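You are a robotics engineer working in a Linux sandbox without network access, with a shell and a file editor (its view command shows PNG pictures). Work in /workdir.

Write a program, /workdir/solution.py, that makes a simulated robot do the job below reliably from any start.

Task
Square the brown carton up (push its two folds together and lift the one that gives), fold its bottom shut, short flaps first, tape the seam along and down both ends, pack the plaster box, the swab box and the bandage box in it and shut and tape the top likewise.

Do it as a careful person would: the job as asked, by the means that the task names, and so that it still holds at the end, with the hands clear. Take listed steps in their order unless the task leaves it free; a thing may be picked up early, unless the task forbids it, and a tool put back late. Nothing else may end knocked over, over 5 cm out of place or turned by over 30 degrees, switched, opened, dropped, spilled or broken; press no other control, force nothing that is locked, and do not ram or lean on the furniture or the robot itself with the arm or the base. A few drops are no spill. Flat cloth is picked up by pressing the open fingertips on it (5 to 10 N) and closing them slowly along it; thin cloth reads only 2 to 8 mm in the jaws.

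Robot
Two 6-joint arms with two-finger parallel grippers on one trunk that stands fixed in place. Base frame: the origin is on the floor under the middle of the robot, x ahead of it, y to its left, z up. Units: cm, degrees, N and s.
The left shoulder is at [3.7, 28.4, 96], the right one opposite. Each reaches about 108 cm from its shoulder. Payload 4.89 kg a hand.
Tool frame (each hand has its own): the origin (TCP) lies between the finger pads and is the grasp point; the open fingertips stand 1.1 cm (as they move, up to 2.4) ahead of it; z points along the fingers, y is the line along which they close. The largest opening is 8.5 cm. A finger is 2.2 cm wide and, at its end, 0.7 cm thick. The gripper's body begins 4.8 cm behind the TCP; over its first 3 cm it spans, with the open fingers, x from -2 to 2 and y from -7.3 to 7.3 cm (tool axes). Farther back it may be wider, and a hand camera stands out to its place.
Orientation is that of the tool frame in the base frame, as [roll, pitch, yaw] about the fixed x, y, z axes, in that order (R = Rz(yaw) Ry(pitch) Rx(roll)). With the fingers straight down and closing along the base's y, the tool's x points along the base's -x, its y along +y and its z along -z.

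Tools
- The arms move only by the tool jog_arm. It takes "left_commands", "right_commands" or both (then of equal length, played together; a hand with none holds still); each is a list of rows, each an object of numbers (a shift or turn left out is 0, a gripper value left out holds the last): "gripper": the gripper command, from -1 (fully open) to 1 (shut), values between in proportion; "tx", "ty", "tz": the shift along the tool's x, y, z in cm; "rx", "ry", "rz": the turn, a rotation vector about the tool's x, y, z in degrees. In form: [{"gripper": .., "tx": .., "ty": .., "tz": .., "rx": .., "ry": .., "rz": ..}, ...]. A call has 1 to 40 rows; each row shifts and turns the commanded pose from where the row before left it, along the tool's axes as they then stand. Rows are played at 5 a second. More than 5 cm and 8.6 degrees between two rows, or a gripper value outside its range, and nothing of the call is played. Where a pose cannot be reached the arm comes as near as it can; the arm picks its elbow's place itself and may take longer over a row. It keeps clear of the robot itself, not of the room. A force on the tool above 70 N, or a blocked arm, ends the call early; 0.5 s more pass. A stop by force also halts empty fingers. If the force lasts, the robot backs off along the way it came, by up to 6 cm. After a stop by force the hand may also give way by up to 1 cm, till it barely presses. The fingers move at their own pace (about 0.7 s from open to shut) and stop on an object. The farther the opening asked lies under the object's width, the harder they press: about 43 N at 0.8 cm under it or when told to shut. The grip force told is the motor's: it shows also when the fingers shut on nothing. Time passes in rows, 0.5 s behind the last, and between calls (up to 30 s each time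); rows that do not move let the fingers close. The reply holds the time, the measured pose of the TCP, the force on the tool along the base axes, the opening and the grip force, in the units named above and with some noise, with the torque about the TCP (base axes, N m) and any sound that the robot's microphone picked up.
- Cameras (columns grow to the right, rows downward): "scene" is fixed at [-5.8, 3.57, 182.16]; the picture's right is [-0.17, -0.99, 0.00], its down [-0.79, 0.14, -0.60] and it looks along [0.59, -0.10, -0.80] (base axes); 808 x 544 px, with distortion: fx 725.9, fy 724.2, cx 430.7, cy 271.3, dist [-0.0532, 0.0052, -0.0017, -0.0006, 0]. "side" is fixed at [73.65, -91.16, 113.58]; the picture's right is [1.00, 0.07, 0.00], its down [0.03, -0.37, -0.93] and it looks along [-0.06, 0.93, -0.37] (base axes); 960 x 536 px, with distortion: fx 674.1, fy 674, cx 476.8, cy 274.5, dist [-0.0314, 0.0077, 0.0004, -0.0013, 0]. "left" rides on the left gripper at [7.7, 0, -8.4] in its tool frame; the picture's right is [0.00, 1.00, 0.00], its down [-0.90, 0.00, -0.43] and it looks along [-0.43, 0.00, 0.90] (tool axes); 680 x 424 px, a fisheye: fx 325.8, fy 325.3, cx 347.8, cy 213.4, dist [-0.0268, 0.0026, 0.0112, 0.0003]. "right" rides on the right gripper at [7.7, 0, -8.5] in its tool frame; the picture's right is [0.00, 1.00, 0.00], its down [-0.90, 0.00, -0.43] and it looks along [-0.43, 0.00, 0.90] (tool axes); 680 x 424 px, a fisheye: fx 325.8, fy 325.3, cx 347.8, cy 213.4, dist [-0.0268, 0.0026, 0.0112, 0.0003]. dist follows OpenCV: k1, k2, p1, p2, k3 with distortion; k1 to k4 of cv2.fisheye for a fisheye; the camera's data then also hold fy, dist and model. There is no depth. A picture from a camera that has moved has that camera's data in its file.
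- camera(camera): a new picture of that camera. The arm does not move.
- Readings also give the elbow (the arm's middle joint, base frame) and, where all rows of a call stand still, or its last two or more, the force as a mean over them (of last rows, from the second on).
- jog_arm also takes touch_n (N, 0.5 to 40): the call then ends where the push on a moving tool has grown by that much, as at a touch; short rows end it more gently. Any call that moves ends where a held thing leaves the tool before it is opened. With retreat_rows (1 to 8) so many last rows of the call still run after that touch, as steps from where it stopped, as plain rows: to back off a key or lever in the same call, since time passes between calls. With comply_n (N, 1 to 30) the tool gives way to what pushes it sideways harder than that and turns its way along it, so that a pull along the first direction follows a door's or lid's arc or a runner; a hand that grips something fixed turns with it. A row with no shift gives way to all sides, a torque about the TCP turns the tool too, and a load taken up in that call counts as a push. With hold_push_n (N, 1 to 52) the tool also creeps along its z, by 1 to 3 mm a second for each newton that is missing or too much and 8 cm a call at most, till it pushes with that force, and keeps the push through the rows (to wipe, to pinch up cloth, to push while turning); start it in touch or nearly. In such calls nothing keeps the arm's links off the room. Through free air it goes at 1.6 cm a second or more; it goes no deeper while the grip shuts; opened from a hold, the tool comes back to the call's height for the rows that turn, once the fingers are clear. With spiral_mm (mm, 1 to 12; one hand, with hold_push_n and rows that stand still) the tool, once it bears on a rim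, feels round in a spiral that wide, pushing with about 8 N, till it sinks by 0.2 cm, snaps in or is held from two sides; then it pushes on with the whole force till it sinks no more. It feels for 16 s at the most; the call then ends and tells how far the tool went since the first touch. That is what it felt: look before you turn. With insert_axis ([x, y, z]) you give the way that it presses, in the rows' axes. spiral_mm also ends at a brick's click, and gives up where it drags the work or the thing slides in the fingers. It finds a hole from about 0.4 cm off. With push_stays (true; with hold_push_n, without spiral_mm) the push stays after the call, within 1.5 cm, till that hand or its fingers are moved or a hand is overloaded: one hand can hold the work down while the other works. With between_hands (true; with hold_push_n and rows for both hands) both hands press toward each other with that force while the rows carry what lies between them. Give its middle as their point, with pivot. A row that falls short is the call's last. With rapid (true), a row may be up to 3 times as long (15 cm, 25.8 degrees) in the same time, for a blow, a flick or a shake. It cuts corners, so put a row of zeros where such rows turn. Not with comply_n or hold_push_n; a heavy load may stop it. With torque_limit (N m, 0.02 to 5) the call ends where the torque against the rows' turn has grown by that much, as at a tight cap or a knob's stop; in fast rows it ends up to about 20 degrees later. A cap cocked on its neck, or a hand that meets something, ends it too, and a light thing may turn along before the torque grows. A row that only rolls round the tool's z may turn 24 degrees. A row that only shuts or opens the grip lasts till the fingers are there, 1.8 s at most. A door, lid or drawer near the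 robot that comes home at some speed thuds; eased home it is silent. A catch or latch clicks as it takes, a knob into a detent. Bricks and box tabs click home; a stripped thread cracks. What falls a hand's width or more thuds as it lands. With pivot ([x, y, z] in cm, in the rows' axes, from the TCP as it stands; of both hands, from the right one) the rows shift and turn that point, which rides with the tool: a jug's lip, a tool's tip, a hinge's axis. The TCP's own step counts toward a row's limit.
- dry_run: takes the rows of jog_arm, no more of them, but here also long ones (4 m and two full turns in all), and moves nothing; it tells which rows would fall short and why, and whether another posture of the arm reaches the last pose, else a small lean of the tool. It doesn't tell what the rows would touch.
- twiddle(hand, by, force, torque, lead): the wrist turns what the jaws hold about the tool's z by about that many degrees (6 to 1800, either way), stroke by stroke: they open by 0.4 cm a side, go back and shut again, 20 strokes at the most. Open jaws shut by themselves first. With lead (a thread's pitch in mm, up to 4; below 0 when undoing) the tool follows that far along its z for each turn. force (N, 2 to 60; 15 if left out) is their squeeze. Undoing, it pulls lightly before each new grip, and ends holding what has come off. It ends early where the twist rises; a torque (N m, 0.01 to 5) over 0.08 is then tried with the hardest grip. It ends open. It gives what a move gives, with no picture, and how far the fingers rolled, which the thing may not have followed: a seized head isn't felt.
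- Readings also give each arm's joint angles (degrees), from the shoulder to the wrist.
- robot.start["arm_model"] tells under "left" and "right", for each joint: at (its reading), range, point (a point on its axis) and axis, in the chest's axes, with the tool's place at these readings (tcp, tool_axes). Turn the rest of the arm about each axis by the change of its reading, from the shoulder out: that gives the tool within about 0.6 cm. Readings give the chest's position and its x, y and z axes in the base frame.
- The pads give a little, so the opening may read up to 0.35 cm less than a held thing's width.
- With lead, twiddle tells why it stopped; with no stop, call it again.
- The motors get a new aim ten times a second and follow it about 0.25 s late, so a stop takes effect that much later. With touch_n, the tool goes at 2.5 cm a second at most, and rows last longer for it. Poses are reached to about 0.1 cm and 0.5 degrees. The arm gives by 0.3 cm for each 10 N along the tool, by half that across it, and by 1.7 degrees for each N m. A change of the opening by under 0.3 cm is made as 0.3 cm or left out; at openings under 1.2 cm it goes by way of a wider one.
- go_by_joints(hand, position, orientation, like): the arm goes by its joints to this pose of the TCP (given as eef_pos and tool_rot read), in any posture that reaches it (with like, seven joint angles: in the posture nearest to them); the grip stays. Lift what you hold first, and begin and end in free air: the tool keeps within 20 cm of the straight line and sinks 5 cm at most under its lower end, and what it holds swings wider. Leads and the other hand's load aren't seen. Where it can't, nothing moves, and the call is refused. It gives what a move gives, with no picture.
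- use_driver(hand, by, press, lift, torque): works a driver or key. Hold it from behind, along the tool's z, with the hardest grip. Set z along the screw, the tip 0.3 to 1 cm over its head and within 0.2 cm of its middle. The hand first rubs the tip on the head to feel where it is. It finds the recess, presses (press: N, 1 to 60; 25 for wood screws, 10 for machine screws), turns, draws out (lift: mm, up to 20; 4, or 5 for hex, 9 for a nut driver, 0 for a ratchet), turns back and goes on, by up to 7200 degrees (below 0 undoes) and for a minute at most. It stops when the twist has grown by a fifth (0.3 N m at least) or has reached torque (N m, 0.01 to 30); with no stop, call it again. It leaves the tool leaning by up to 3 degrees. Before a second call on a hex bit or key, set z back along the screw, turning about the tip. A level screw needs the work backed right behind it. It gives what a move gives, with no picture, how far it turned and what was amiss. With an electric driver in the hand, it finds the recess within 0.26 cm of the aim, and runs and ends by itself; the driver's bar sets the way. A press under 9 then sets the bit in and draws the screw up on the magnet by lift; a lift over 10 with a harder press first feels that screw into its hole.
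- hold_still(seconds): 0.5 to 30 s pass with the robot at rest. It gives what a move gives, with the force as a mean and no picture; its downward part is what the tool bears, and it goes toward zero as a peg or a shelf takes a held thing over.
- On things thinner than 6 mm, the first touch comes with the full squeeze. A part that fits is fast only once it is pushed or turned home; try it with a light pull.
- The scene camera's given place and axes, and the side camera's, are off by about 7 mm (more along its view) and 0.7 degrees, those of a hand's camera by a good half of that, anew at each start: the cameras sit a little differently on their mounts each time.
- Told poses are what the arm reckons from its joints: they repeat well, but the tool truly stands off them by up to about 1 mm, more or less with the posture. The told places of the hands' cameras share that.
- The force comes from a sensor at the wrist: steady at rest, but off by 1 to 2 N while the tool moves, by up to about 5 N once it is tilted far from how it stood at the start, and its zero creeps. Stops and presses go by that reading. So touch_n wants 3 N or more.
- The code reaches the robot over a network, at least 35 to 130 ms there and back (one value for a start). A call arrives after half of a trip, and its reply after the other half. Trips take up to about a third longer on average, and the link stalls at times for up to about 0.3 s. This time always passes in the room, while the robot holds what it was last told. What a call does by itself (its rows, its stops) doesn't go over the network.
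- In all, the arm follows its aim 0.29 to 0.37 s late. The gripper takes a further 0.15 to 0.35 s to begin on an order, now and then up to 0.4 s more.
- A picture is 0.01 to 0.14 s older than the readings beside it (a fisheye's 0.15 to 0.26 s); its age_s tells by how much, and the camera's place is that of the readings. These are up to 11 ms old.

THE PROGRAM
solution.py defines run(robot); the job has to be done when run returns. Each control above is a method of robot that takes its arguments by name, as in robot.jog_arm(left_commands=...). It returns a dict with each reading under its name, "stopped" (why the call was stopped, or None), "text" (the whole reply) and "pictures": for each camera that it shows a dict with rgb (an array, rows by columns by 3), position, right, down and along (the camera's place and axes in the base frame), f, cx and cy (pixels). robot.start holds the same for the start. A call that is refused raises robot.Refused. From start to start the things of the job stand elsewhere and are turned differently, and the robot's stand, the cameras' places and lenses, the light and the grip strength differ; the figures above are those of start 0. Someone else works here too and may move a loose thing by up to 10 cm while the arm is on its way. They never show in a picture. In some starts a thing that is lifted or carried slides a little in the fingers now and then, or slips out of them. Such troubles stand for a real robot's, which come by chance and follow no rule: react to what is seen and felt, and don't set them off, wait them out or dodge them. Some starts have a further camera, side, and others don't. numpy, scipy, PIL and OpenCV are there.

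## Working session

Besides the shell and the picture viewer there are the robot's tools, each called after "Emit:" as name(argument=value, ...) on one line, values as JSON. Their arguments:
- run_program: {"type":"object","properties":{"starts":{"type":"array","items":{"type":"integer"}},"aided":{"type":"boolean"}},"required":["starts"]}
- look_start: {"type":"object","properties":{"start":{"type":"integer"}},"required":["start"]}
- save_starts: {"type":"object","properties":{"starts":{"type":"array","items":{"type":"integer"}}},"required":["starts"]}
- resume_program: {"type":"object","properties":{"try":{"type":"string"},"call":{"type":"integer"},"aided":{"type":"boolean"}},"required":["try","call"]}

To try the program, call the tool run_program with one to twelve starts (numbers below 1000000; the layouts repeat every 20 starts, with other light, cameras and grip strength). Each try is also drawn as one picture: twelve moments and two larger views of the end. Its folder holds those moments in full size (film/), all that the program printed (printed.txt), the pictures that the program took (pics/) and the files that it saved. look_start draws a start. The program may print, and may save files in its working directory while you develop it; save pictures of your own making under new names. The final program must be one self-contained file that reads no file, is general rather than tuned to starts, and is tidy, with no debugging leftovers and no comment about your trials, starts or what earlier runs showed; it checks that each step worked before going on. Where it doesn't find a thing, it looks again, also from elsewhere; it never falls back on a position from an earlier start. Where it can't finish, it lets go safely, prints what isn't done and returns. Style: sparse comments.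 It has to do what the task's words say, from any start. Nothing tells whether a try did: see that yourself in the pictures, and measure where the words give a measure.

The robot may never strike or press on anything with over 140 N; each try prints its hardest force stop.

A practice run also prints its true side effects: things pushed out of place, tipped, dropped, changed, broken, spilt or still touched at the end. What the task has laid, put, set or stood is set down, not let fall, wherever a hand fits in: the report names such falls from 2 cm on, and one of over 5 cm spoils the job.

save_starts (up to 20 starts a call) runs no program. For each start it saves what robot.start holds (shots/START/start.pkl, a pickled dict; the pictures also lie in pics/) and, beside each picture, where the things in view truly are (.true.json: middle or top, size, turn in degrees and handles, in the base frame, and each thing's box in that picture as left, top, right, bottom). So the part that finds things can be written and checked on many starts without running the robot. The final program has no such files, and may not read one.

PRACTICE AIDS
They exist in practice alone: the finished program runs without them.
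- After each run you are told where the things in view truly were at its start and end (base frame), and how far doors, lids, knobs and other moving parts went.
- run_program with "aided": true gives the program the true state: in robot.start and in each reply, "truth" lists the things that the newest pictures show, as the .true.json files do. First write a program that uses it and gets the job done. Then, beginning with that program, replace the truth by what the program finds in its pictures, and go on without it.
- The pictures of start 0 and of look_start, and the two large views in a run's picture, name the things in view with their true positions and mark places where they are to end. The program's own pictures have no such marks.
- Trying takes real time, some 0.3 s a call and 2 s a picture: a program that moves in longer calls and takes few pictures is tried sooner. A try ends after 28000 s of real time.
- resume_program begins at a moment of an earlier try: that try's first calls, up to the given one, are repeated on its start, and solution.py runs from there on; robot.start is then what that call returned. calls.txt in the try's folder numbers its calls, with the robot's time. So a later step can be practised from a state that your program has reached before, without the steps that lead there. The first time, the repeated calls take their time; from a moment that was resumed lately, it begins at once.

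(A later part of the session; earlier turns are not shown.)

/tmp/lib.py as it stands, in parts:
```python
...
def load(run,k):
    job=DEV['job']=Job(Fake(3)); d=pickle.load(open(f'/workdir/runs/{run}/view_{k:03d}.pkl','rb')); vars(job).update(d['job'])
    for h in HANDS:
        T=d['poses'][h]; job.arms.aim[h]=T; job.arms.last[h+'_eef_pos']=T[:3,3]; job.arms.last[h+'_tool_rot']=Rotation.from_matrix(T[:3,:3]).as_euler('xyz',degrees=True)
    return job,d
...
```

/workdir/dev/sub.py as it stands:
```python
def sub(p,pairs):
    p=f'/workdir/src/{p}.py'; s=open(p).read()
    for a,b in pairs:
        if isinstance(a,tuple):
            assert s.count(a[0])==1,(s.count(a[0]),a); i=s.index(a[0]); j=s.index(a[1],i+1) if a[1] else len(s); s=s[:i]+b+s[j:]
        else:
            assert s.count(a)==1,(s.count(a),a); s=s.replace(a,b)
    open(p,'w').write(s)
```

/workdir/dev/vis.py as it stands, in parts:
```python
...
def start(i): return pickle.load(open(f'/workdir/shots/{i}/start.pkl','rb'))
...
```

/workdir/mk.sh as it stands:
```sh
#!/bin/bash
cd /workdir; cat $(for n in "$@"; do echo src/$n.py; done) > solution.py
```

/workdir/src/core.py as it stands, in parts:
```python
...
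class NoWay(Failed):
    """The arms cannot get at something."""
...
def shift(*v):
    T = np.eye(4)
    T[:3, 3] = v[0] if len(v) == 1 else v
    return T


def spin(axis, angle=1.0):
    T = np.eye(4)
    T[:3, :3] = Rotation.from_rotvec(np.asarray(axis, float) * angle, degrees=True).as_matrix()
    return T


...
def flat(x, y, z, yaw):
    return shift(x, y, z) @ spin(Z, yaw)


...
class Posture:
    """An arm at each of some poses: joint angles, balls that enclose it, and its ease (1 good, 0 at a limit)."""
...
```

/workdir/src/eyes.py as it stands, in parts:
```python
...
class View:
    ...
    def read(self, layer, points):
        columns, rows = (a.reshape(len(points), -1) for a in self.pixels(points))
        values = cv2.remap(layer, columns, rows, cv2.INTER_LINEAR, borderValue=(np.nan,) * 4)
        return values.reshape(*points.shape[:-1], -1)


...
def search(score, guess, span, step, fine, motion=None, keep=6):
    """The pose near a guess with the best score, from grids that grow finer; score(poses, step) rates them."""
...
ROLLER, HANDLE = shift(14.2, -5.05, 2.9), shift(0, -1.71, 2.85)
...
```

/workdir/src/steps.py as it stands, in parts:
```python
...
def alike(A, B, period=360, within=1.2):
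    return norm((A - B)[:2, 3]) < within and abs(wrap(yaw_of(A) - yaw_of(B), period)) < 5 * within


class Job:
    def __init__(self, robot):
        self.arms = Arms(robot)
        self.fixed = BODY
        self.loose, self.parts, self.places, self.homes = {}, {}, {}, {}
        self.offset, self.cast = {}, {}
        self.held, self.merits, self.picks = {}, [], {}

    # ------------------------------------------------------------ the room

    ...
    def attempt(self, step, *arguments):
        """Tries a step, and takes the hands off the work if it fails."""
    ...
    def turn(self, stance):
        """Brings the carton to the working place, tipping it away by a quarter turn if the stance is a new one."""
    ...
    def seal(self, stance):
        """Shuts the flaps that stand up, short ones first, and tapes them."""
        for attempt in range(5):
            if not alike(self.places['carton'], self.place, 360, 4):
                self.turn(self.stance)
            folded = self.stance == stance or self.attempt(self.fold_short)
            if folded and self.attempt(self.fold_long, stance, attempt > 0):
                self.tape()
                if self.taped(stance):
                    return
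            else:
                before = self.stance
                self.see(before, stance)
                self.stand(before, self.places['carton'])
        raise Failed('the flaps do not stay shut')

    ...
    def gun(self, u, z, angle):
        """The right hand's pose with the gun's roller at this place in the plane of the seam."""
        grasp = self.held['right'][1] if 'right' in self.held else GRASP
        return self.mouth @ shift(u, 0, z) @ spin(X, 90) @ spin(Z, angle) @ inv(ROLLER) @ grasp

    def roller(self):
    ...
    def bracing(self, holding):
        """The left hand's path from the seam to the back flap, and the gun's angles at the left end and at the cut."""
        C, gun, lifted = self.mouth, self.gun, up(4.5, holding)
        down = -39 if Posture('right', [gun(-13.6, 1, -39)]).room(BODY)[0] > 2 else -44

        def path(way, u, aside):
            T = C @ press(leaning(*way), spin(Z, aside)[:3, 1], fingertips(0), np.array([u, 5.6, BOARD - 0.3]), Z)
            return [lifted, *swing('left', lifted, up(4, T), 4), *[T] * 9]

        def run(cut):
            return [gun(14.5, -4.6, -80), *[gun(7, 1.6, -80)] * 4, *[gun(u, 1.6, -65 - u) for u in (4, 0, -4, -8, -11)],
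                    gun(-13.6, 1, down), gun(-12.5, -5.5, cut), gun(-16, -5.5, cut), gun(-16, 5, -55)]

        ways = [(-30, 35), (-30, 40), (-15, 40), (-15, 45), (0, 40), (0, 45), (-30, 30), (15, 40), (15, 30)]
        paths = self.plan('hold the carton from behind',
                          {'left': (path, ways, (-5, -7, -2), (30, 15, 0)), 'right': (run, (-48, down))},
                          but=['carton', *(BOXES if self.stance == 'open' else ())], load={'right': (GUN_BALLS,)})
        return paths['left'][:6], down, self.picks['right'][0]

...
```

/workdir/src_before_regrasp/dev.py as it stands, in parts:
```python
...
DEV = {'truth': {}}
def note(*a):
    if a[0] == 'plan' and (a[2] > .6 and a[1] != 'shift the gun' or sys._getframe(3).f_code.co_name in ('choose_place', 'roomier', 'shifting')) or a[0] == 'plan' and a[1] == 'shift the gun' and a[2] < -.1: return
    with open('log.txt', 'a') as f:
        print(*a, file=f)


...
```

```bash
cd /workdir
python3 - <<'E'
exec(open('/workdir/dev/sub.py').read())
sub('steps',[
("        self.held, self.merits, self.picks = {}, [], {}\n","        self.held, self.merits, self.picks = {}, [], {}\n        self.skew = 0\n"),
("""        return self.mouth @ shift(u, 0, z) @ spin(X, 90) @ spin(Z, angle) @ inv(ROLLER) @ grasp
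""","""        skew = np.interp(u, (-11, 7), (self.skew, 0))
        return self.mouth @ flat(u, 0, z, skew) @ spin(X, 90) @ spin(Z, angle) @ inv(ROLLER) @ grasp
"""),
("""        down = -39 if Posture('right', [gun(-13.6, 1, -39)])""","""        # Where the wrist would run out of roll, the gun ends its run a little askew.
        for self.skew in range(0, 13, 2):
            if Posture('right', [gun(7, 1.6, -80), gun(-16, -5.5, -48)]).q[1, 5] < 172:
                break
        note('skew', self.skew) if self.skew and 'right' in self.held else None
        down = -39 if Posture('right', [gun(-13.6, 1, -39)])"""),
("""            if not alike(self.places['carton'], self.place, 360, 4):
""","""            if not alike(self.places['carton'], self.place, 360, 0.5 if attempt == 2 else 4):
"""),
])
E
cat > src/t13.py <<'E'


plain_bracing, plain_seal = Job.bracing, Job.seal


def bracing(job, holding):
    if 'right' not in job.held:
        return plain_bracing(job, holding)
    if job.stance == 'shut' and DEV.get('refused', 0) < 2 and DEV['mode']:
        DEV['refused'] = DEV.get('refused', 0) + 1
        raise NoWay('test')
    out = plain_bracing(job, holding)
    job.skew = max(job.skew, 12 if job.stance == 'capped' else 7)
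    return out


def seal(job, stance):
    DEV['mode'] = int(abs(job.arms.robot.start['pictures']['scene']['position'][0]) * 100 + .5) % 2
    if stance == 'shut' and not DEV['mode']:
        job.turn(job.stance)
    plain_seal(job, stance)


Job.bracing, Job.seal = bracing, seal
E
./mk.sh core eyes steps dev t1 t13; timeout 500 python3 dev/sim.py 3 9 0 | cut -c1-400; python3 - <<'E'
import pickle
for i in range(20):
    s=pickle.load(open(f'/workdir/shots/{i}/start.pkl','rb')); print(i,int(abs(s['pictures']['scene']['position'][0])*100+.5)%2,end='; ')
E
```

```text
3 rows 2170 ease 1.28 0.25 room 0.9 0.9 apart 3.6 | ROOM [ 6.4 -2.1] 0.46 | ROOM None 0.66 | PLACE 0.16 [ -8.  -14.4] 48 | route -0.84 | take the gun -0.77  | take the gun -0.77  | take the gun -0.28  | take the gun -2.03  | take the gun -1.44  | take the gun 0.38  | route -0.35 | hold the carton from behind 0.33  | route -0.26 | turn the carton over 0.29  | route -0.8 | hold the carton from behin
9 rows 2184 ease 0.52 0.56 room 2.9 2.0 apart 3.3 | ROOM [-6.4 -1.9] 0.74 | ROOM None 0.94 | PLACE 0.4 [ -8.  -20.1] 0 | take the gun -0.26  | take the gun -0.26  | take the gun -0.56 
0 rows 1962 ease 0.45 1.02 room 3.6 2.1 apart 4.5 | ROOM None 0.83 | PLACE 0.38 [-11.  -20.1] 0
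0 0; 1 0; 2 1; 3 0; 4 1; 5 1; 6 0; 7 0; 8 0; 9 0; 10 1; 11 0; 12 1; 13 0; 14 1; 15 1; 16 1; 17 0; 18 0; 19 1; 
```

Emit:
run_program(starts=[0,2,3,10,11,23], aided=true)

```text
start 0: the program ran to its end; ended at 666 s after 282 calls; force stops 0; side effects: none; picture: runs/069_start0/film.png
truly, at the start (base frame, cm): brown carton middle [72.1, -14.2, 72.2], turned -45.0 degrees; plaster box middle [44.4, -0.7, 73.6], turned 177.0 degrees; brown carton inside top [69.1, -17.1, 79.8], turned -45.0 degrees; swab box middle [53.0, 6.9, 73.9], turned -32.0 degrees; bandage box middle [67.6, 12.2, 73.8], turned -40.0 degrees; brown carton back bottom flap middle [76.6, -30.9, 73.1], turned to 0.0 degrees (shut 90.0, open 0.0); brown carton right bottom flap middle [79.3, -33.1, 72.4], turned to -0.0 degrees (shut 90.0, open 0.0); brown carton front bottom flap middle [66.0, -20.3, 72.2], turned to 0.0 degrees (shut 90.0, open 0.0); brown carton back wall middle [82.7, -24.8, 73.1], turned to 178.0 degrees (shut 90.0, open 0.0); brown carton left bottom flap middle [63.8, -17.5, 72.8], turned to 0.0 degrees (shut 90.0, open 0.0); brown carton right wall middle [85.2, -27.3, 72.4], turned to 2.0 degrees (shut 90.0, open 0.0); brown carton left wall middle [69.6, -11.7, 72.8], turned to 2.0 degrees (shut 90.0, open 0.0); brown carton back top flap middle [88.8, -18.7, 73.1], turned to 0.0 degrees (shut 90.0, open 0.0); brown carton right top flap middle [91.0, -21.4, 72.4], turned to -0.0 degrees (shut 90.0, open 0.0); brown carton front top flap middle [78.2, -8.1, 72.2], turned to 0.0 degrees (shut 90.0, open 0.0); brown carton left top flap middle [75.4, -5.9, 72.8], turned to 0.0 degrees (shut 90.0, open 0.0)
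truly, at the end (base frame, cm): brown carton middle [71.2, -9.8, 77.0], turned -37.0 degrees; plaster box middle [70.7, -18.8, 74.3], turned 142.0 degrees; brown carton inside top [66.6, -15.9, 72.8], turned -37.0 degrees; swab box middle [62.9, -12.5, 74.6], turned 143.0 degrees; bandage box middle [70.3, -18.3, 77.7], turned -38.0 degrees; brown carton left top flap middle [60.8, -11.5, 81.4], turned to 90.0 degrees (shut 90.0, open 0.0); brown carton right top flap middle [72.5, -20.4, 81.4], turned to 90.0 degrees (shut 90.0, open 0.0); brown carton left wall middle [57.7, -9.2, 77.0], turned to 89.3 degrees (shut 90.0, open 0.0); brown carton right wall middle [75.5, -22.7, 77.0], turned to 89.3 degrees (shut 90.0, open 0.0); brown carton back top flap middle [64.4, -19.1, 81.8], turned to 90.1 degrees (shut 90.0, open 0.0); brown carton front top flap middle [68.9, -12.8, 81.8], turned to 90.3 degrees (shut 90.0, open 0.0); brown carton left bottom flap middle [60.8, -11.5, 72.5], turned to 89.7 degrees (shut 90.0, open 0.0); brown carton back wall middle [62.1, -22.2, 77.0], turned to 90.7 degrees (shut 90.0, open 0.0); brown carton right bottom flap middle [72.5, -20.4, 72.5], turned to 89.7 degrees (shut 90.0, open 0.0); brown carton front bottom flap middle [68.9, -12.8, 72.2], turned to 90.0 degrees (shut 90.0, open 0.0); brown carton back bottom flap middle [64.4, -19.1, 72.2], turned to 90.0 degrees (shut 90.0, open 0.0)
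truly, parts that move: brown carton back bottom flap turns from 90 (shut) to 0 (open) degrees: 0 at the start, -2.1 to 90.3 on the way, 90 at the end; brown carton right bottom flap turns from 90 (shut) to 0 (open) degrees: -0 at the start, -0 to 93.8 on the way, 89.7 at the end; brown carton front bottom flap turns from 90 (shut) to 0 (open) degrees: 0 at the start, -1.5 to 90.6 on the way, 90 at the end; brown carton back wall turns from 90 (shut) to 0 (open) degrees: 178 at the start, 45.5 to 178 on the way, 90.7 at the end; brown carton left bottom flap turns from 90 (shut) to 0 (open) degrees: 0 at the start, 0 to 101.5 on the way, 89.7 at the end; brown carton right wall turns from 90 (shut) to 0 (open) degrees: 2 at the start, 2 to 134.5 on the way, 89.3 at the end; brown carton left wall turns from 90 (shut) to 0 (open) degrees: 2 at the start, 2 to 134.5 on the way, 89.3 at the end; brown carton back top flap turns from 90 (shut) to 0 (open) degrees: 0 at the start, -35.3 to 90.6 on the way, 90.1 at the end
The carton is packed, and taped at both ends.
665.3 shut

start 2: the program ran to its end; ended at 875 s after 395 calls; force stops 0; side effects: none; picture: runs/069_start2/film.png
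truly, at the start (base frame, cm): brown carton middle [65.0, -7.1, 72.2], turned -45.0 degrees; plaster box middle [43.1, 3.3, 73.6], turned -44.0 degrees; brown carton inside top [62.0, -10.1, 79.8], turned -45.0 degrees; swab box middle [52.0, 8.6, 73.9], turned 106.0 degrees; bandage box middle [60.0, 17.1, 73.8], turned -28.0 degrees; brown carton left bottom flap middle [56.7, -10.5, 72.8], turned to 0.0 degrees (shut 90.0, open 0.0); brown carton front bottom flap middle [58.9, -13.2, 72.2], turned to 0.0 degrees (shut 90.0, open 0.0); brown carton back bottom flap middle [69.5, -23.8, 73.1], turned to 0.0 degrees (shut 90.0, open 0.0); brown carton left wall middle [62.5, -4.6, 72.8], turned to 2.0 degrees (shut 90.0, open 0.0); brown carton right bottom flap middle [72.3, -26.0, 72.4], turned to -0.0 degrees (shut 90.0, open 0.0); brown carton back wall middle [75.6, -17.7, 73.1], turned to 178.0 degrees (shut 90.0, open 0.0); brown carton left top flap middle [68.4, 1.2, 72.8], turned to 0.0 degrees (shut 90.0, open 0.0); brown carton right wall middle [78.1, -20.2, 72.4], turned to 2.0 degrees (shut 90.0, open 0.0); brown carton front top flap middle [71.1, -1.0, 72.2], turned to 0.0 degrees (shut 90.0, open 0.0); brown carton back top flap middle [81.7, -11.6, 73.1], turned to 0.0 degrees (shut 90.0, open 0.0); brown carton right top flap middle [83.9, -14.4, 72.4], turned to -0.0 degrees (shut 90.0, open 0.0)
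truly, at the end (base frame, cm): brown carton middle [65.9, -5.8, 77.0], turned -45.0 degrees; plaster box middle [63.8, -14.5, 74.3], turned -44.0 degrees; brown carton inside top [60.5, -11.2, 72.8], turned -45.0 degrees; swab box middle [56.8, -7.7, 74.6], turned -44.0 degrees; bandage box middle [63.5, -14.2, 77.7], turned -44.0 degrees; brown carton right top flap middle [65.7, -16.6, 81.4], turned to 90.0 degrees (shut 90.0, open 0.0); brown carton left top flap middle [55.4, -6.1, 81.4], turned to 90.0 degrees (shut 90.0, open 0.0); brown carton left wall middle [52.6, -3.4, 77.0], turned to 88.9 degrees (shut 90.0, open 0.0); brown carton right wall middle [68.5, -19.2, 77.0], turned to 88.9 degrees (shut 90.0, open 0.0); brown carton back top flap middle [57.9, -14.1, 81.8], turned to 90.1 degrees (shut 90.0, open 0.0); brown carton front top flap middle [63.2, -8.5, 81.8], turned to 90.3 degrees (shut 90.0, open 0.0); brown carton left bottom flap middle [55.4, -6.1, 72.5], turned to 89.7 degrees (shut 90.0, open 0.0); brown carton right bottom flap middle [65.7, -16.6, 72.5], turned to 89.7 degrees (shut 90.0, open 0.0); brown carton back wall middle [55.2, -16.9, 77.0], turned to 91.1 degrees (shut 90.0, open 0.0); red tape gun middle [96.6, -32.5, 74.9], turned 45.0 degrees; brown carton back bottom flap middle [57.9, -14.1, 72.2], turned to 90.0 degrees (shut 90.0, open 0.0)
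truly, parts that move: brown carton left bottom flap turns from 90 (shut) to 0 (open) degrees: 0 at the start, 0 to 100 on the way, 89.7 at the end; brown carton front bottom flap turns from 90 (shut) to 0 (open) degrees: 0 at the start, -1.4 to 90.5 on the way, 90 at the end; brown carton back bottom flap turns from 90 (shut) to 0 (open) degrees: 0 at the start, -2 to 90.3 on the way, 90 at the end; brown carton left wall turns from 90 (shut) to 0 (open) degrees: 2 at the start, 2 to 134.6 on the way, 88.9 at the end; brown carton right bottom flap turns from 90 (shut) to 0 (open) degrees: -0 at the start, -0 to 92.9 on the way, 89.7 at the end; brown carton back wall turns from 90 (shut) to 0 (open) degrees: 178 at the start, 45.4 to 178 on the way, 91.1 at the end; brown carton left top flap turns from 90 (shut) to 0 (open) degrees: 0 at the start, 0 to 97.8 on the way, 90 at the end; brown carton right wall turns from 90 (shut) to 0 (open) degrees: 2 at the start, 2 to 134.6 on the way, 88.9 at the end
The carton is packed, and taped at both ends.
874.7 shut

start 3: the program ran to its end; ended at 718 s after 314 calls; force stops 0; side effects: none; picture: runs/069_start3/film.png
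truly, at the start (base frame, cm): brown carton middle [40.9, -14.1, 72.2], turned -99.0 degrees; plaster box middle [31.5, 13.5, 73.6], turned -103.0 degrees; brown carton inside top [36.8, -13.4, 79.8], turned -99.0 degrees; swab box middle [41.6, 7.4, 73.9], turned -87.0 degrees; bandage box middle [52.6, 12.3, 73.8], turned 164.0 degrees; carton leaflet middle [64.5, -23.2, 85.3], turned -90.0 degrees; brown carton back top flap middle [47.1, -30.2, 73.1], turned to 0.0 degrees (shut 90.0, open 0.0); brown carton right top flap middle [46.2, -33.6, 72.4], turned to -0.0 degrees (shut 90.0, open 0.0); brown carton front top flap middle [49.5, -15.4, 72.2], turned to 0.0 degrees (shut 90.0, open 0.0); brown carton back wall middle [38.6, -28.9, 73.1], turned to 178.0 degrees (shut 90.0, open 0.0); brown carton left top flap middle [49.6, -11.9, 72.8], turned to 0.0 degrees (shut 90.0, open 0.0); red tape gun middle [50.3, -56.7, 74.9], turned -9.0 degrees; brown carton right wall middle [38.1, -32.4, 72.4], turned to 2.0 degrees (shut 90.0, open 0.0); brown carton left wall middle [41.5, -10.6, 72.8], turned to 2.0 degrees (shut 90.0, open 0.0); brown carton back bottom flap middle [30.1, -27.6, 73.1], turned to 0.0 degrees (shut 90.0, open 0.0); brown carton right bottom flap middle [29.9, -31.1, 72.4], turned to -0.0 degrees (shut 90.0, open 0.0)
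truly, at the end (base frame, cm): brown carton middle [46.9, -9.6, 77.0], turned -39.0 degrees; plaster box middle [45.8, -18.4, 74.3], turned 141.0 degrees; brown carton inside top [42.1, -15.6, 72.8], turned -39.0 degrees; swab box middle [38.3, -12.1, 74.6], turned 141.0 degrees; bandage box middle [45.5, -17.9, 77.7], turned 141.0 degrees; brown carton right top flap middle [47.7, -19.9, 81.4], turned to 90.0 degrees (shut 90.0, open 0.0); brown carton left top flap middle [36.1, -10.9, 81.4], turned to 90.0 degrees (shut 90.0, open 0.0); brown carton front top flap middle [44.5, -12.6, 81.8], turned to 90.3 degrees (shut 90.0, open 0.0); brown carton back top flap middle [39.3, -18.3, 81.8], turned to 90.1 degrees (shut 90.0, open 0.0); brown carton right wall middle [50.6, -22.4, 77.0], turned to 91.8 degrees (shut 90.0, open 0.0); brown carton back wall middle [36.9, -21.2, 77.0], turned to 88.2 degrees (shut 90.0, open 0.0); brown carton left wall middle [33.2, -8.4, 77.0], turned to 91.8 degrees (shut 90.0, open 0.0); red tape gun middle [52.8, -57.4, 74.9], turned 0.0 degrees; carton leaflet middle [65.2, -23.2, 85.3], turned -91.0 degrees; brown carton right bottom flap middle [47.7, -19.9, 72.5], turned to 89.7 degrees (shut 90.0, open 0.0); brown carton left bottom flap middle [36.1, -10.9, 72.5], turned to 89.7 degrees (shut 90.0, open 0.0)
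truly, parts that move: brown carton back top flap turns from 90 (shut) to 0 (open) degrees: 0 at the start, -33.2 to 90.5 on the way, 90.1 at the end; brown carton right top flap turns from 90 (shut) to 0 (open) degrees: -0 at the start, -0 to 95.9 on the way, 90 at the end; brown carton front top flap turns from 90 (shut) to 0 (open) degrees: 0 at the start, -41.2 to 90.3 on the way, 90.3 at the end; brown carton back wall turns from 90 (shut) to 0 (open) degrees: 178 at the start, 45.5 to 178 on the way, 88.2 at the end; brown carton left top flap turns from 90 (shut) to 0 (open) degrees: 0 at the start, 0 to 97.3 on the way, 90 at the end; brown carton right wall turns from 90 (shut) to 0 (open) degrees: 2 at the start, 2 to 134.5 on the way, 91.8 at the end; brown carton left wall turns from 90 (shut) to 0 (open) degrees: 2 at the start, 2 to 134.5 on the way, 91.8 at the end; brown carton back bottom flap turns from 90 (shut) to 0 (open) degrees: 0 at the start, -4 to 90.3 on the way, 90 at the end
The carton is packed, and taped at both ends.
718.1 shut

start 10: the program ran to its end; ended at 826 s after 373 calls; force stops 0; side effects: none; picture: runs/069_start10/film.png
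truly, at the start (base frame, cm): brown carton middle [65.0, 0.0, 72.2], turned -45.0 degrees; plaster box middle [41.9, 10.7, 73.6], turned 55.0 degrees; brown carton inside top [62.0, -3.0, 79.8], turned -45.0 degrees; swab box middle [47.2, 21.5, 73.9], turned -86.0 degrees; bandage box middle [55.5, 26.5, 73.8], turned -45.0 degrees; brown carton front bottom flap middle [58.9, -6.1, 72.2], turned to 0.0 degrees (shut 90.0, open 0.0); brown carton left bottom flap middle [56.7, -3.4, 72.8], turned to 0.0 degrees (shut 90.0, open 0.0); brown carton back bottom flap middle [69.5, -16.7, 73.1], turned to 0.0 degrees (shut 90.0, open 0.0); brown carton right bottom flap middle [72.3, -18.9, 72.4], turned to -0.0 degrees (shut 90.0, open 0.0); brown carton left wall middle [62.5, 2.5, 72.8], turned to 2.0 degrees (shut 90.0, open 0.0); brown carton back wall middle [75.6, -10.6, 73.1], turned to 178.0 degrees (shut 90.0, open 0.0); brown carton right wall middle [78.1, -13.1, 72.4], turned to 2.0 degrees (shut 90.0, open 0.0); brown carton left top flap middle [68.4, 8.3, 72.8], turned to 0.0 degrees (shut 90.0, open 0.0); brown carton front top flap middle [71.1, 6.1, 72.2], turned to 0.0 degrees (shut 90.0, open 0.0); brown carton back top flap middle [81.7, -4.5, 73.1], turned to 0.0 degrees (shut 90.0, open 0.0); brown carton right top flap middle [83.9, -7.3, 72.4], turned to -0.0 degrees (shut 90.0, open 0.0)
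truly, at the end (base frame, cm): brown carton middle [65.9, 1.7, 77.0], turned -45.0 degrees; plaster box middle [64.1, -7.0, 74.3], turned -44.0 degrees; brown carton inside top [60.5, -3.7, 72.8], turned -45.0 degrees; swab box middle [57.1, -0.5, 74.6], turned -44.0 degrees; bandage box middle [63.9, -7.1, 77.7], turned -44.0 degrees; brown carton right top flap middle [65.7, -9.0, 81.4], turned to 90.0 degrees (shut 90.0, open 0.0); brown carton left top flap middle [55.4, 1.5, 81.4], turned to 90.0 degrees (shut 90.0, open 0.0); brown carton right wall middle [68.5, -11.7, 77.0], turned to 89.2 degrees (shut 90.0, open 0.0); brown carton left wall middle [52.7, 4.1, 77.0], turned to 89.2 degrees (shut 90.0, open 0.0); brown carton back top flap middle [57.9, -6.6, 81.8], turned to 90.1 degrees (shut 90.0, open 0.0); brown carton front top flap middle [63.2, -1.0, 81.8], turned to 90.3 degrees (shut 90.0, open 0.0); brown carton right bottom flap middle [65.7, -9.0, 72.5], turned to 89.7 degrees (shut 90.0, open 0.0); brown carton left bottom flap middle [55.4, 1.5, 72.5], turned to 89.7 degrees (shut 90.0, open 0.0); brown carton back wall middle [55.2, -9.3, 77.0], turned to 90.8 degrees (shut 90.0, open 0.0); red tape gun middle [96.1, -25.9, 74.9], turned 45.0 degrees; brown carton back bottom flap middle [57.9, -6.6, 72.2], turned to 90.0 degrees (shut 90.0, open 0.0)
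truly, parts that move: brown carton front bottom flap turns from 90 (shut) to 0 (open) degrees: 0 at the start, -1.4 to 90.5 on the way, 90 at the end; brown carton left bottom flap turns from 90 (shut) to 0 (open) degrees: 0 at the start, 0 to 101.1 on the way, 89.7 at the end; brown carton back bottom flap turns from 90 (shut) to 0 (open) degrees: 0 at the start, -2.6 to 90.3 on the way, 90 at the end; brown carton right bottom flap turns from 90 (shut) to 0 (open) degrees: -0 at the start, -0 to 93.4 on the way, 89.7 at the end; brown carton left wall turns from 90 (shut) to 0 (open) degrees: 2 at the start, 2 to 134.7 on the way, 89.2 at the end; brown carton back wall turns from 90 (shut) to 0 (open) degrees: 178 at the start, 45.3 to 178 on the way, 90.8 at the end; brown carton right wall turns from 90 (shut) to 0 (open) degrees: 2 at the start, 2 to 134.7 on the way, 89.2 at the end; brown carton left top flap turns from 90 (shut) to 0 (open) degrees: 0 at the start, 0 to 97.7 on the way, 90 at the end
The carton is packed, and taped at both ends.
826.0 shut

start 11: the program ran to its end; ended at 1117 s after 503 calls; force stops 0; side effects: none; picture: runs/069_start11/film.png
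truly, at the start (base frame, cm): brown carton middle [68.1, -10.5, 72.2], turned -45.0 degrees; plaster box middle [41.5, 4.3, 73.6], turned 129.0 degrees; brown carton inside top [65.1, -13.5, 79.8], turned -45.0 degrees; swab box middle [45.9, 14.4, 73.9], turned -44.0 degrees; bandage box middle [60.9, 18.6, 73.8], turned -77.0 degrees; brown carton back bottom flap middle [72.6, -27.2, 73.1], turned to 0.0 degrees (shut 90.0, open 0.0); brown carton right bottom flap middle [75.3, -29.4, 72.4], turned to -0.0 degrees (shut 90.0, open 0.0); brown carton back wall middle [78.7, -21.1, 73.1], turned to 178.0 degrees (shut 90.0, open 0.0); brown carton right wall middle [81.2, -23.6, 72.4], turned to 2.0 degrees (shut 90.0, open 0.0); brown carton front bottom flap middle [62.0, -16.6, 72.2], turned to 0.0 degrees (shut 90.0, open 0.0); brown carton right top flap middle [87.0, -17.8, 72.4], turned to -0.0 degrees (shut 90.0, open 0.0); brown carton back top flap middle [84.8, -15.0, 73.1], turned to 0.0 degrees (shut 90.0, open 0.0); brown carton left bottom flap middle [59.8, -13.8, 72.8], turned to 0.0 degrees (shut 90.0, open 0.0); red tape gun middle [99.5, -33.7, 74.9], turned 66.0 degrees; brown carton left wall middle [65.6, -8.0, 72.8], turned to 2.0 degrees (shut 90.0, open 0.0); brown carton left top flap middle [71.5, -2.2, 72.8], turned to 0.0 degrees (shut 90.0, open 0.0)
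truly, at the end (base frame, cm): brown carton middle [64.2, -4.8, 77.0], turned -42.0 degrees; plaster box middle [62.6, -14.4, 74.3], turned 138.0 degrees; brown carton inside top [59.0, -10.4, 72.8], turned -42.0 degrees; swab box middle [55.3, -7.6, 74.6], turned -41.0 degrees; bandage box middle [62.3, -13.9, 77.7], turned 139.0 degrees; brown carton left top flap middle [53.8, -5.6, 81.4], turned to 90.0 degrees (shut 90.0, open 0.0); brown carton right top flap middle [64.6, -15.7, 81.4], turned to 90.0 degrees (shut 90.0, open 0.0); brown carton left wall middle [50.9, -3.1, 77.0], turned to 87.7 degrees (shut 90.0, open 0.0); brown carton right wall middle [67.5, -18.1, 77.0], turned to 87.7 degrees (shut 90.0, open 0.0); brown carton back top flap middle [56.8, -13.7, 81.8], turned to 90.0 degrees (shut 90.0, open 0.0); brown carton front top flap middle [61.6, -7.6, 81.8], turned to 90.3 degrees (shut 90.0, open 0.0); brown carton left bottom flap middle [53.8, -5.6, 72.5], turned to 89.7 degrees (shut 90.0, open 0.0); brown carton right bottom flap middle [64.6, -15.7, 72.5], turned to 89.7 degrees (shut 90.0, open 0.0); brown carton back wall middle [54.3, -16.5, 77.0], turned to 92.2 degrees (shut 90.0, open 0.0); brown carton front bottom flap middle [61.6, -7.6, 72.2], turned to 90.0 degrees (shut 90.0, open 0.0); brown carton back bottom flap middle [56.8, -13.7, 72.2], turned to 90.0 degrees (shut 90.0, open 0.0)
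truly, parts that move: brown carton back bottom flap turns from 90 (shut) to 0 (open) degrees: 0 at the start, -1.5 to 90.3 on the way, 90 at the end; brown carton right bottom flap turns from 90 (shut) to 0 (open) degrees: -0 at the start, -0 to 97.9 on the way, 89.7 at the end; brown carton back wall turns from 90 (shut) to 0 (open) degrees: 178 at the start, 45.2 to 178 on the way, 92.2 at the end; brown carton right wall turns from 90 (shut) to 0 (open) degrees: 2 at the start, 2 to 134.8 on the way, 87.7 at the end; brown carton front bottom flap turns from 90 (shut) to 0 (open) degrees: 0 at the start, -1.5 to 90.8 on the way, 90 at the end; brown carton right top flap turns from 90 (shut) to 0 (open) degrees: -0 at the start, -0 to 96.7 on the way, 90 at the end; brown carton back top flap turns from 90 (shut) to 0 (open) degrees: 0 at the start, -43.4 to 90.5 on the way, 90 at the end; brown carton left bottom flap turns from 90 (shut) to 0 (open) degrees: 0 at the start, 0 to 100.6 on the way, 89.7 at the end
The carton is packed, and taped at both ends.
1116.5 shut

start 23: the program ran to its end; ended at 887 s after 410 calls; force stops 0; side effects: none; picture: runs/069_start23/film.png
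truly, at the start (base frame, cm): brown carton middle [40.9, -14.1, 72.2], turned -99.0 degrees; plaster box middle [31.5, 13.5, 73.6], turned -103.0 degrees; brown carton inside top [36.8, -13.4, 79.8], turned -99.0 degrees; swab box middle [41.6, 7.4, 73.9], turned -87.0 degrees; bandage box middle [52.6, 12.3, 73.8], turned 164.0 degrees; carton leaflet middle [64.5, -23.2, 85.3], turned -90.0 degrees; brown carton back top flap middle [47.1, -30.2, 73.1], turned to 0.0 degrees (shut 90.0, open 0.0); brown carton right top flap middle [46.2, -33.6, 72.4], turned to -0.0 degrees (shut 90.0, open 0.0); brown carton front top flap middle [49.5, -15.4, 72.2], turned to 0.0 degrees (shut 90.0, open 0.0); brown carton left top flap middle [49.6, -11.9, 72.8], turned to 0.0 degrees (shut 90.0, open 0.0); brown carton back wall middle [38.6, -28.9, 73.1], turned to 178.0 degrees (shut 90.0, open 0.0); brown carton right wall middle [38.1, -32.4, 72.4], turned to 2.0 degrees (shut 90.0, open 0.0); brown carton left wall middle [41.5, -10.6, 72.8], turned to 2.0 degrees (shut 90.0, open 0.0); brown carton back bottom flap middle [30.1, -27.6, 73.1], turned to 0.0 degrees (shut 90.0, open 0.0); brown carton right bottom flap middle [29.9, -31.1, 72.4], turned to -0.0 degrees (shut 90.0, open 0.0); brown carton front bottom flap middle [32.4, -12.8, 72.2], turned to 0.0 degrees (shut 90.0, open 0.0)
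truly, at the end (base frame, cm): brown carton middle [46.5, -9.7, 77.0], turned -40.0 degrees; plaster box middle [45.5, -18.8, 74.3], turned 140.0 degrees; brown carton inside top [41.5, -15.6, 72.8], turned -40.0 degrees; swab box middle [37.7, -12.4, 74.6], turned 139.0 degrees; bandage box middle [44.9, -18.4, 77.7], turned 141.0 degrees; brown carton left top flap middle [35.8, -10.8, 81.4], turned to 90.0 degrees (shut 90.0, open 0.0); brown carton right top flap middle [47.1, -20.3, 81.4], turned to 90.0 degrees (shut 90.0, open 0.0); brown carton front top flap middle [44.0, -12.6, 81.8], turned to 90.3 degrees (shut 90.0, open 0.0); brown carton back top flap middle [38.9, -18.4, 81.8], turned to 90.1 degrees (shut 90.0, open 0.0); brown carton right wall middle [50.0, -22.8, 77.0], turned to 90.5 degrees (shut 90.0, open 0.0); brown carton left wall middle [32.9, -8.3, 77.0], turned to 90.5 degrees (shut 90.0, open 0.0); brown carton back wall middle [36.4, -21.4, 77.0], turned to 89.5 degrees (shut 90.0, open 0.0); red tape gun middle [53.0, -57.5, 74.9], turned -9.0 degrees; carton leaflet middle [64.6, -23.2, 85.3], turned -90.0 degrees; brown carton left bottom flap middle [35.8, -10.8, 72.5], turned to 89.7 degrees (shut 90.0, open 0.0); brown carton right bottom flap middle [47.1, -20.3, 72.5], turned to 89.7 degrees (shut 90.0, open 0.0)
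truly, parts that move: brown carton back top flap turns from 90 (shut) to 0 (open) degrees: 0 at the start, -35.7 to 90.7 on the way, 90.1 at the end; brown carton right top flap turns from 90 (shut) to 0 (open) degrees: -0 at the start, -0 to 96.3 on the way, 90 at the end; brown carton front top flap turns from 90 (shut) to 0 (open) degrees: 0 at the start, -40.8 to 90.3 on the way, 90.3 at the end; brown carton left top flap turns from 90 (shut) to 0 (open) degrees: 0 at the start, 0 to 97.7 on the way, 90 at the end; brown carton back wall turns from 90 (shut) to 0 (open) degrees: 178 at the start, 45.3 to 178 on the way, 89.5 at the end; brown carton right wall turns from 90 (shut) to 0 (open) degrees: 2 at the start, 2 to 134.8 on the way, 90.5 at the end; brown carton left wall turns from 90 (shut) to 0 (open) degrees: 2 at the start, 2 to 134.8 on the way, 90.5 at the end; brown carton back bottom flap turns from 90 (shut) to 0 (open) degrees: 0 at the start, -2.1 to 90.3 on the way, 90 at the end
The carton is packed, and taped at both ends.
886.7 shut
```

```bash
cd /workdir; for s in 0 2 3 10 11 23; do echo "== $s"; grep -E "TROUBLE|DRY|dragged|DROP|skew|HELD|^\[wall|^\[down|turned|^TAPE" runs/069_start$s/log.txt | python3 -c "
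import sys,re
for l in sys.stdin:
    if l.startswith('TAPE'):
        v=[float(x) for x in re.findall(r'-?\d+\.\d*',l)]; print('TAPE min',min(v) if v else None,'n',len(v))
    else: print(l.split('|')[0][:110].rstrip())
"; done
```

```text
== 0
[turned 10.6] t=111.5
HELD 0.6 0.58
[wall 12.76 1.25 8.8N [12.42  0.03 -4.57]] t=204.0  rip
[wall -12.50 1.25 7.4N [-12.06   0.05  -0.93]] t=237.0  rip
[down [-11.96   0.12  -6.34]] t=239.6  rip
TAPE min 0.36 n 37
[turned 9.0] t=289.1
[turned 8.2] t=316.7
[turned 8.4] t=510.7
HELD 0.5 0.65
[wall 12.22 1.25 7.8N [11.85  0.07 -4.53]] t=602.5  rip
[wall -13.04 1.25 7.5N [-12.6    0.02  -0.91]] t=634.7  rip
[down [-12.45  -0.02  -6.34]] t=637.3  rip snap rip
TAPE min 0.36 n 37
== 2
[turned 7.6] t=143.5
HELD 0.5 0.65
[wall 12.50 1.25 7.8N [12.26  0.08 -4.53]] t=232.5  rip
[wall -12.47 1.25 7.4N [-11.86  -0.06  -0.62]] t=264.9  rip
[down [-11.73  -0.01  -6.06]] t=267.4  rip
TAPE min 0.37 n 37
[turned 4.9] t=315.2
[turned 4.6] t=346.0
HELD -0.0 0.66
[TROUBLE test] t=613.1
TAPE min -0.16 n 33
TAPE min -0.15 n 33
HELD 0.7 0.63
[TROUBLE test] t=698.0
TAPE min -0.15 n 33
TAPE min -0.14 n 33
[turned 7.4] t=742.2
HELD 0.5 0.66
[wall 12.88 1.25 7.5N [12.58  0.14 -4.51]] t=813.8  rip
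[wall -12.18 1.25 6.7N [-11.58   0.02  -0.6 ]] t=845.2  rip
[down [-11.37  -0.05  -6.08]] t=847.8  rip snap rip
TAPE min 0.38 n 37
== 3
[turned 6.1] t=139.4
HELD 3.0 0.67
skew 2
[wall 12.31 1.25 6.5N [11.74  0.06 -4.49]] t=261.8  rip
[wall -13.14 1.85 5.6N [-11.74   0.02  -0.32]] t=295.4  rip
[down [-11.3   -0.09  -5.74]] t=298.0  rip snap rip
TAPE min 0.4 n 32
TAPE min 0.41 n 32
[turned 7.6] t=354.5
[turned 6.0] t=384.2
[TROUBLE no way for the arms to turn the carton over] t=560.1
HELD 2.4 0.67
[wall 12.76 1.25 7.2N [12.29  0.06 -4.44]] t=652.0  rip
[wall -12.41 1.85 4.7N [-11.09   0.03  -0.64]] t=684.9  rip
[down [-10.87  -0.11  -6.07]] t=687.5  rip snap
TAPE min 0.41 n 32
TAPE min 0.41 n 32
== 10
[turned 9.0] t=109.1
HELD 0.2 0.69
[wall 12.26 1.25 7.6N [12.02  0.16 -4.54]] t=200.1  rip
[wall -13.13 1.25 7.7N [-12.57   0.    -0.46]] t=232.5  rip
[down [-12.39  -0.    -5.82]] t=235.1  rip
TAPE min 0.34 n 37
[turned 9.5] t=285.4
[turned 6.2] t=314.1
HELD -0.4 0.7
[TROUBLE test] t=555.8
TAPE min -0.13 n 32
TAPE min -0.13 n 33
HELD -0.0 0.67
[TROUBLE test] t=642.3
TAPE min -0.13 n 32
TAPE min -0.13 n 33
[turned 7.4] t=689.6
HELD 0.1 0.67
[wall 12.39 1.25 8.0N [12.05  0.1  -4.58]] t=763.5  rip
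[wall -12.73 1.25 7.7N [-12.27   0.    -0.71]] t=795.9  rip
[down [-12.12   0.01  -6.17]] t=798.4  rip snap rip
TAPE min 0.38 n 37
== 11
[turned 6.4] t=113.6
HELD 2.2 0.69
[wall 12.95 1.25 7.2N [12.49  0.04 -4.56]] t=209.9
[wall -12.48 1.85 6.1N [-11.19   0.02  -0.32]] t=243.9  rip rip
[down [-10.89  -0.03  -5.72]] t=246.4  snap
TAPE min -0.03 n 33
TAPE min -0.02 n 33
HELD 1.8 0.73
[wall 12.74 1.25 6.4N [12.3   0.09 -4.42]] t=343.1
[wall -12.85 1.85 6.3N [-11.54   0.05  -0.25]] t=377.0  rip
[down [-11.37  -0.04  -5.64]] t=379.6  snap
TAPE min -0.02 n 33
TAPE min -0.02 n 33
[turned 6.9] t=428.7
HELD 2.7 0.68
[wall 12.86 1.25 7.5N [12.4   0.04 -4.55]] t=502.1
[wall -12.88 1.55 6.3N [-11.79   0.09  -0.03]] t=534.5  rip
[down [-11.58   0.    -5.52]] t=537.0  snap
TAPE min -0.05 n 33
TAPE min -0.02 n 33
HELD 1.9 0.7
[wall 12.70 1.25 6.5N [12.18 -0.04 -4.57]] t=634.1
[wall -12.86 1.25 5.9N [-12.18   0.1   -0.23]] t=665.2  rip
[down [-11.89   0.11  -5.6 ]] t=667.7  rip
TAPE min 0.36 n 37
[turned 7.0] t=718.2
[turned 8.9] t=749.5
[turned 8.1] t=960.1
HELD 1.4 0.74
[wall 12.77 1.25 6.1N [12.35  0.15 -4.53]] t=1048.7  rip snap rip snap rip snap rip
[wall -12.50 1.85 6.6N [-11.32   0.16  -0.37]] t=1082.7  rip
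[down [-11.17   0.14  -5.84]] t=1085.2  rip snap rip
TAPE min 0.36 n 37
== 23
[turned 5.6] t=137.7
HELD 0.5 0.61
[wall 12.14 1.25 6.8N [11.86 -0.01 -4.53]] t=257.4
[wall -13.37 1.25 6.8N [-12.89  -0.04  -0.29]] t=288.7  rip
[down [-12.47  -0.1   -5.5 ]] t=291.2  rip snap
TAPE min 0.3 n 32
TAPE min 0.3 n 32
[turned 3.2] t=346.5
[turned 3.9] t=377.4
HELD 1.0 0.68
[TROUBLE test] t=627.5
TAPE min -0.06 n 29
TAPE min -0.03 n 32
HELD 2.0 0.66
[TROUBLE test] t=715.3
TAPE min -0.07 n 29
TAPE min -0.03 n 32
[TROUBLE no way for the arms to turn the carton over] t=743.5
HELD 1.3 0.7
[wall 12.17 1.25 7.8N [11.91  0.18 -4.39]] t=817.9  rip
[wall -13.01 1.25 6.1N [-12.35   0.1   -0.66]] t=849.6  rip
[down [-12.06  -0.02  -6.03]] t=852.2  rip snap rip snap rip snap rip snap
TAPE min 0.39 n 32
TAPE min 0.39 n 32
```

```bash
cd /workdir; sed -n '/HELD 2.2/,/HELD 1.8/p' runs/069_start11/log.txt | cut -c1-250; grep -o "right_grasp_force[^,]*" runs/069_start11/calls.txt | head -3; head -5 runs/069_start11/calls.txt | cut -c1-200
```

```text
HELD 2.2 0.69
[gun ready] t=203.3   | l [-4.91  0.09 18.94] F [ 1.4 -1.4 20.2] g 8.64 | r [14.62 -0.04 38.81] F [ 1.2 -0.7 -3.4] g 2.19
    STATE backB=90 backT=2 frontB=90 leftB=90 rightB=90 rightW=88 walls [ 0.38  0.23 12.54] -0.2
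    gun in hand [ 0.11 -0.01 -0.15] 93
[wall 12.95 1.25 7.2N [12.49  0.04 -4.56]] t=209.9   | l [-4.92  0.08 18.94] F [ 1.  -1.7 20.2] g 8.64 | r [11.91  0.04 31.73] F [ 7.7 -0.6 -3.6] g 2.25
[rolled [10.54  0.16  1.7 ]] t=215.6  rip rip | l [-4.92  0.09 18.92] F [ 4.6 -1.3 19.4] g 8.64 | r [10.65  0.09 37.99] F [ 0.1 -0.3 10. ] g 2.19
[rolled [ 7.75 -0.01  1.67]] t=217.2  rip | l [-4.93  0.08 18.92] F [ 4.5 -1.3 19.3] g 8.64 | r [ 7.64 -0.01 37.96] F [ 3.1 -0.9  8.2] g 2.19
[braced] t=225.8   | l [-4.86  6.61 19.87] F [-0.7 -2.  20.7] g 0.0 | r [ 7.62  0.01 37.95] F [ 2.2 -0.5  8.3] g 2.19
[rolled [-9.73  0.01  1.36]] t=233.6  rip rip rip rip rip | l [-4.87  6.62 19.87] F [-0.9 -1.7 20.7] g 0.0 | r [-18.19  -1.6   35.61] F [ 3.1 -1.2  7. ] g 2.25
[wall -12.48 1.85 6.1N [-11.19   0.02  -0.32]] t=243.9  rip rip | l [-4.83  6.62 19.88] F [ 0.3 -2.6 19.9] g 0.0 | r [-23.22  -2.51  31.52] F [-5.4 -0.5 -2.8] g 2.49
[down [-10.89  -0.03  -5.72]] t=246.4  snap | l [-4.75  6.62 19.88] F [ 2.1 -1.6 20.6] g 0.0 | r [-23.06  -2.52  26.02] F [-7.3 -1.   0.1] g 2.52
[away] t=249.4   | l [-4.75  6.63 19.87] F [ 1.5 -1.3 20.9] g 0.0 | r [-23.92  -1.56  39.86] F [ 1.7 -0.7 -4.2] g 2.25
[tape gun down] t=262.3 stopped in row 8 (right hand): the force on the tool changed by as much as was asked; the commanded pose now lies on the row's line, as far along as the tool got  | l [-4.76  6.62 19.87] F [ 1.2 -1.3 21.3] g 0.0 | r [48.46  6.
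SEE #19 carton at [-10.2 -19.9] 1 err [-0.24 -0.56] -1.1 [('capped', 0.56)] capped 90 backB=90 backT=2 frontB=90 leftB=90 rightB=90 rightW=88
TAPE [-0.03  0.01  0.01  0.02  0.39  0.41  0.42  0.41  0.42  0.42  0.42  0.41  0.42  0.42  0.42  0.41  0.41  0.41  0.42  0.42  0.42  0.41  0.41  0.41  0.41  0.41  0.41  0.41  0.41  0.41  0.41  0.41  0.43
  0.39  0.38  0.39  0.43]
SEE #21 carton at [-10.  -19.9] -1 err [ 0.01 -0.62] -3.5 [('capped', 0.53)] capped 90 backB=90 backT=2 frontB=90 leftB=90 rightB=90 rightW=88
TAPE [-0.02  0.02  0.03  0.05  0.4   0.42  0.42  0.42  0.42  0.42  0.42  0.42  0.42  0.42  0.42  0.42  0.41  0.41  0.42  0.42  0.42  0.41  0.41  0.41  0.41  0.41  0.41  0.41  0.41  0.41  0.41  0.41  0.43
  0.39  0.38  0.39  0.43]
[front flap 0.4 17.0] t=292.7   | l [-24.86  -0.94  36.28] F [ 1.3 -0.2  1.1] g 8.52 | r [ 3.73 -4.53 19.91] F [-2.5  0.  17.9] g 0.0
[shut 0.31] t=305.7   | l [-4.49 -0.03 18.98] F [-0.5 -1.5 20.2] g 8.55 | r [ 4.72 -8.53 24.89] F [ 0.6 -0.6  1. ] g 0.0
SEE #23 carton at [-10.2 -20.2] 4 err [-0.18 -0.79] 1.9 [('capped', 0.57)] capped 90 backB=90 backT=2 frontB=90 leftB=90 rightB=90 rightW=88
SEE #23 carton at [-10.2 -19.8] 1 err [-0.19 -0.39] -0.4 0 seam 0 backB=90 backT=2 frontB=90 leftB=90 rightB=90 rightW=88
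SEE #24 red tape gun at [34.3 -8.9] 109 err [29.76  1.19] -89.0 0.91 
    moved red tape gun [ 27.8 -11.2 -31.3] tilt 0 t None
SEE #25 red tape gun at [34.6 -9.4] 110 err [-0.95  0.1 ] 0.5 0.75 
[gun] t=330.4   | l [-4.27  0.05 18.98] F [-1.1 -1.5 20.3] g 8.55 | r [47.97  5.83  7.81] F [ 0.9 -0.5 -2.7] g 2.19
    moved red tape gun [-27.5  11.   31.2] tilt 93 t None
HELD 1.8 0.73
1 1.9 s dry_run
2 5.3 s jog_arm
3 5.3 s camera
4 5.5 s camera
5 8.3 s dry_run
```

```bash
cd /workdir; cat > /tmp/w.py <<'E'
import glob,re
rows=[]
for f in sorted(glob.glob('/workdir/runs/0[56]*/log.txt')):
    if f.split('/')[3][:3]<'057': continue
    t=open(f).read()
    for m in re.finditer(r'\[wall (-[\d.]+) ([\d.]+) ([\d.]+)N \[\s*(-[\d.]+).*g ([\d.]+)\n\[down \[\s*(-[\d.]+).*?t=[\d.]+ (.*?)\|.*F (\[.*\]) g ([\d.]+)\n',t):
        n=re.search(r'TAPE \[([^\]]*)\]',t[m.end():])
        if not n: continue
        v=[float(x) for x in n.group(1).split()]
        rows.append((float(m.group(9)),f.split('/')[3],m.group(2),m.group(3),round(float(m.group(4))-float(m.group(1)),2),m.group(7),m.group(8),v[:4], min(x for x in v if x==x)))
rows.sort(reverse=True)
print(len(rows))
for r in rows[:22]: print(*r)
print('bad'); [print(*r) for r in rows if r[-1]<0.12]
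E
python3 /tmp/w.py
```

```text
92
2.52 069_start11 1.85 6.1 1.29  snap  [-7.3 -1.   0.1] [-0.03, 0.01, 0.01, 0.02] -0.03
2.51 068_start424 1.85 4.5 1.46  rip snap rip snap  [-10.5  -0.7   0.6] [0.37, 0.35, 0.37, 0.36] 0.35
2.49 069_start11 1.85 6.6 1.18  rip snap rip  [-4.8 -2.  -2.8] [0.4, 0.4, 0.41, 0.38] 0.36
2.48 068_start424 1.85 5.2 1.45  snap rip snap  [-10.4   0.4   0.1] [0.39, 0.41, 0.39, 0.38] 0.38
2.44 062_start177 1.55 6.4 1.06  rip  [-4.5  1.6 -4.2] [0.42, 0.4, 0.41, 0.39] 0.21
2.44 062_start177 1.55 6.4 0.99  rip snap rip snap  [-5.5  1.5 -4.7] [0.39, 0.41, 0.42, 0.39] 0.34
2.43 069_start11 1.85 6.3 1.31  snap  [-4.8 -1.2 -1.9] [-0.02, -0.0, -0.02, 0.11] -0.02
2.43 069_start11 1.55 6.3 1.09  snap  [-4.5 -1.2 -1.5] [-0.05, -0.01, -0.03, 0.1] -0.05
2.41 059_start299 1.25 6.8 0.74  rip  [-6.4  6.1 -6. ] [0.38, 0.39, 0.39, 0.39] 0.36
2.41 059_start280 1.25 5.9 0.67  rip snap rip  [-7.3 -0.6 -0.5] [0.4, 0.43, 0.41, 0.41] 0.37
2.4 069_start11 1.25 5.9 0.68  rip  [-3.5 -1.3 -2.5] [0.4, 0.37, 0.43, 0.45] 0.36
2.4 062_start172 1.25 6.0 0.67  rip snap rip  [-8.2 -1.8 -2.3] [0.39, 0.39, 0.4, 0.4] 0.38
2.39 057_start270 1.25 7.2 0.61  rip snap rip  [-5.9  0.3 -0.2] [0.25, 0.25, 0.24, 0.24] 0.24
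2.38 060_start303 1.25 6.3 0.57  rip snap rip snap  [-10.8   3.6  -2.1] [0.41, 0.39, 0.43, 0.44] 0.39
2.37 068_start404 1.25 6.8 0.66  rip  [-7.4  1.3 -0.6] [0.33, 0.36, 0.34, 0.32] 0.3
2.37 068_start404 1.25 6.4 0.64  rip snap rip  [-7.5  1.4 -0.2] [0.41, 0.38, 0.4, 0.38] 0.37
2.37 062_start160 1.25 6.5 0.67  rip snap rip  [-4.8 -1.5 -3.6] [0.4, 0.38, 0.38, 0.4] 0.38
2.37 058_start149 1.25 6.8 0.57  rip  [-9.2  0.6 -1.2] [0.4, 0.4, 0.39, 0.39] 0.36
2.37 057_start263 1.25 7.5 0.58  rip  [-10.    0.2  -7.5] [0.17, 0.16, 0.17, 0.14] 0.14
2.37 057_start263 1.25 7.3 0.66  rip  [-9.6  0.1 -7.4] [0.15, 0.16, 0.15, 0.14] 0.12
2.37 057_start263 1.25 7.2 0.61  rip snap rip  [-9.5  0.9 -8.2] [0.21, 0.21, 0.16, 0.15] 0.15
2.36 062_start186 1.25 6.2 0.55  rip  [-4.  -0.2 -1.4] [0.41, 0.42, 0.42, 0.4] 0.37
bad
2.52 069_start11 1.85 6.1 1.29  snap  [-7.3 -1.   0.1] [-0.03, 0.01, 0.01, 0.02] -0.03
2.43 069_start11 1.85 6.3 1.31  snap  [-4.8 -1.2 -1.9] [-0.02, -0.0, -0.02, 0.11] -0.02
2.43 069_start11 1.55 6.3 1.09  snap  [-4.5 -1.2 -1.5] [-0.05, -0.01, -0.03, 0.1] -0.05
2.33 058_start141 1.25 7.6 0.69  rip  [-8.4  2.2 -2.2] [0.41, 0.43, 0.44, 0.35] -0.02
```

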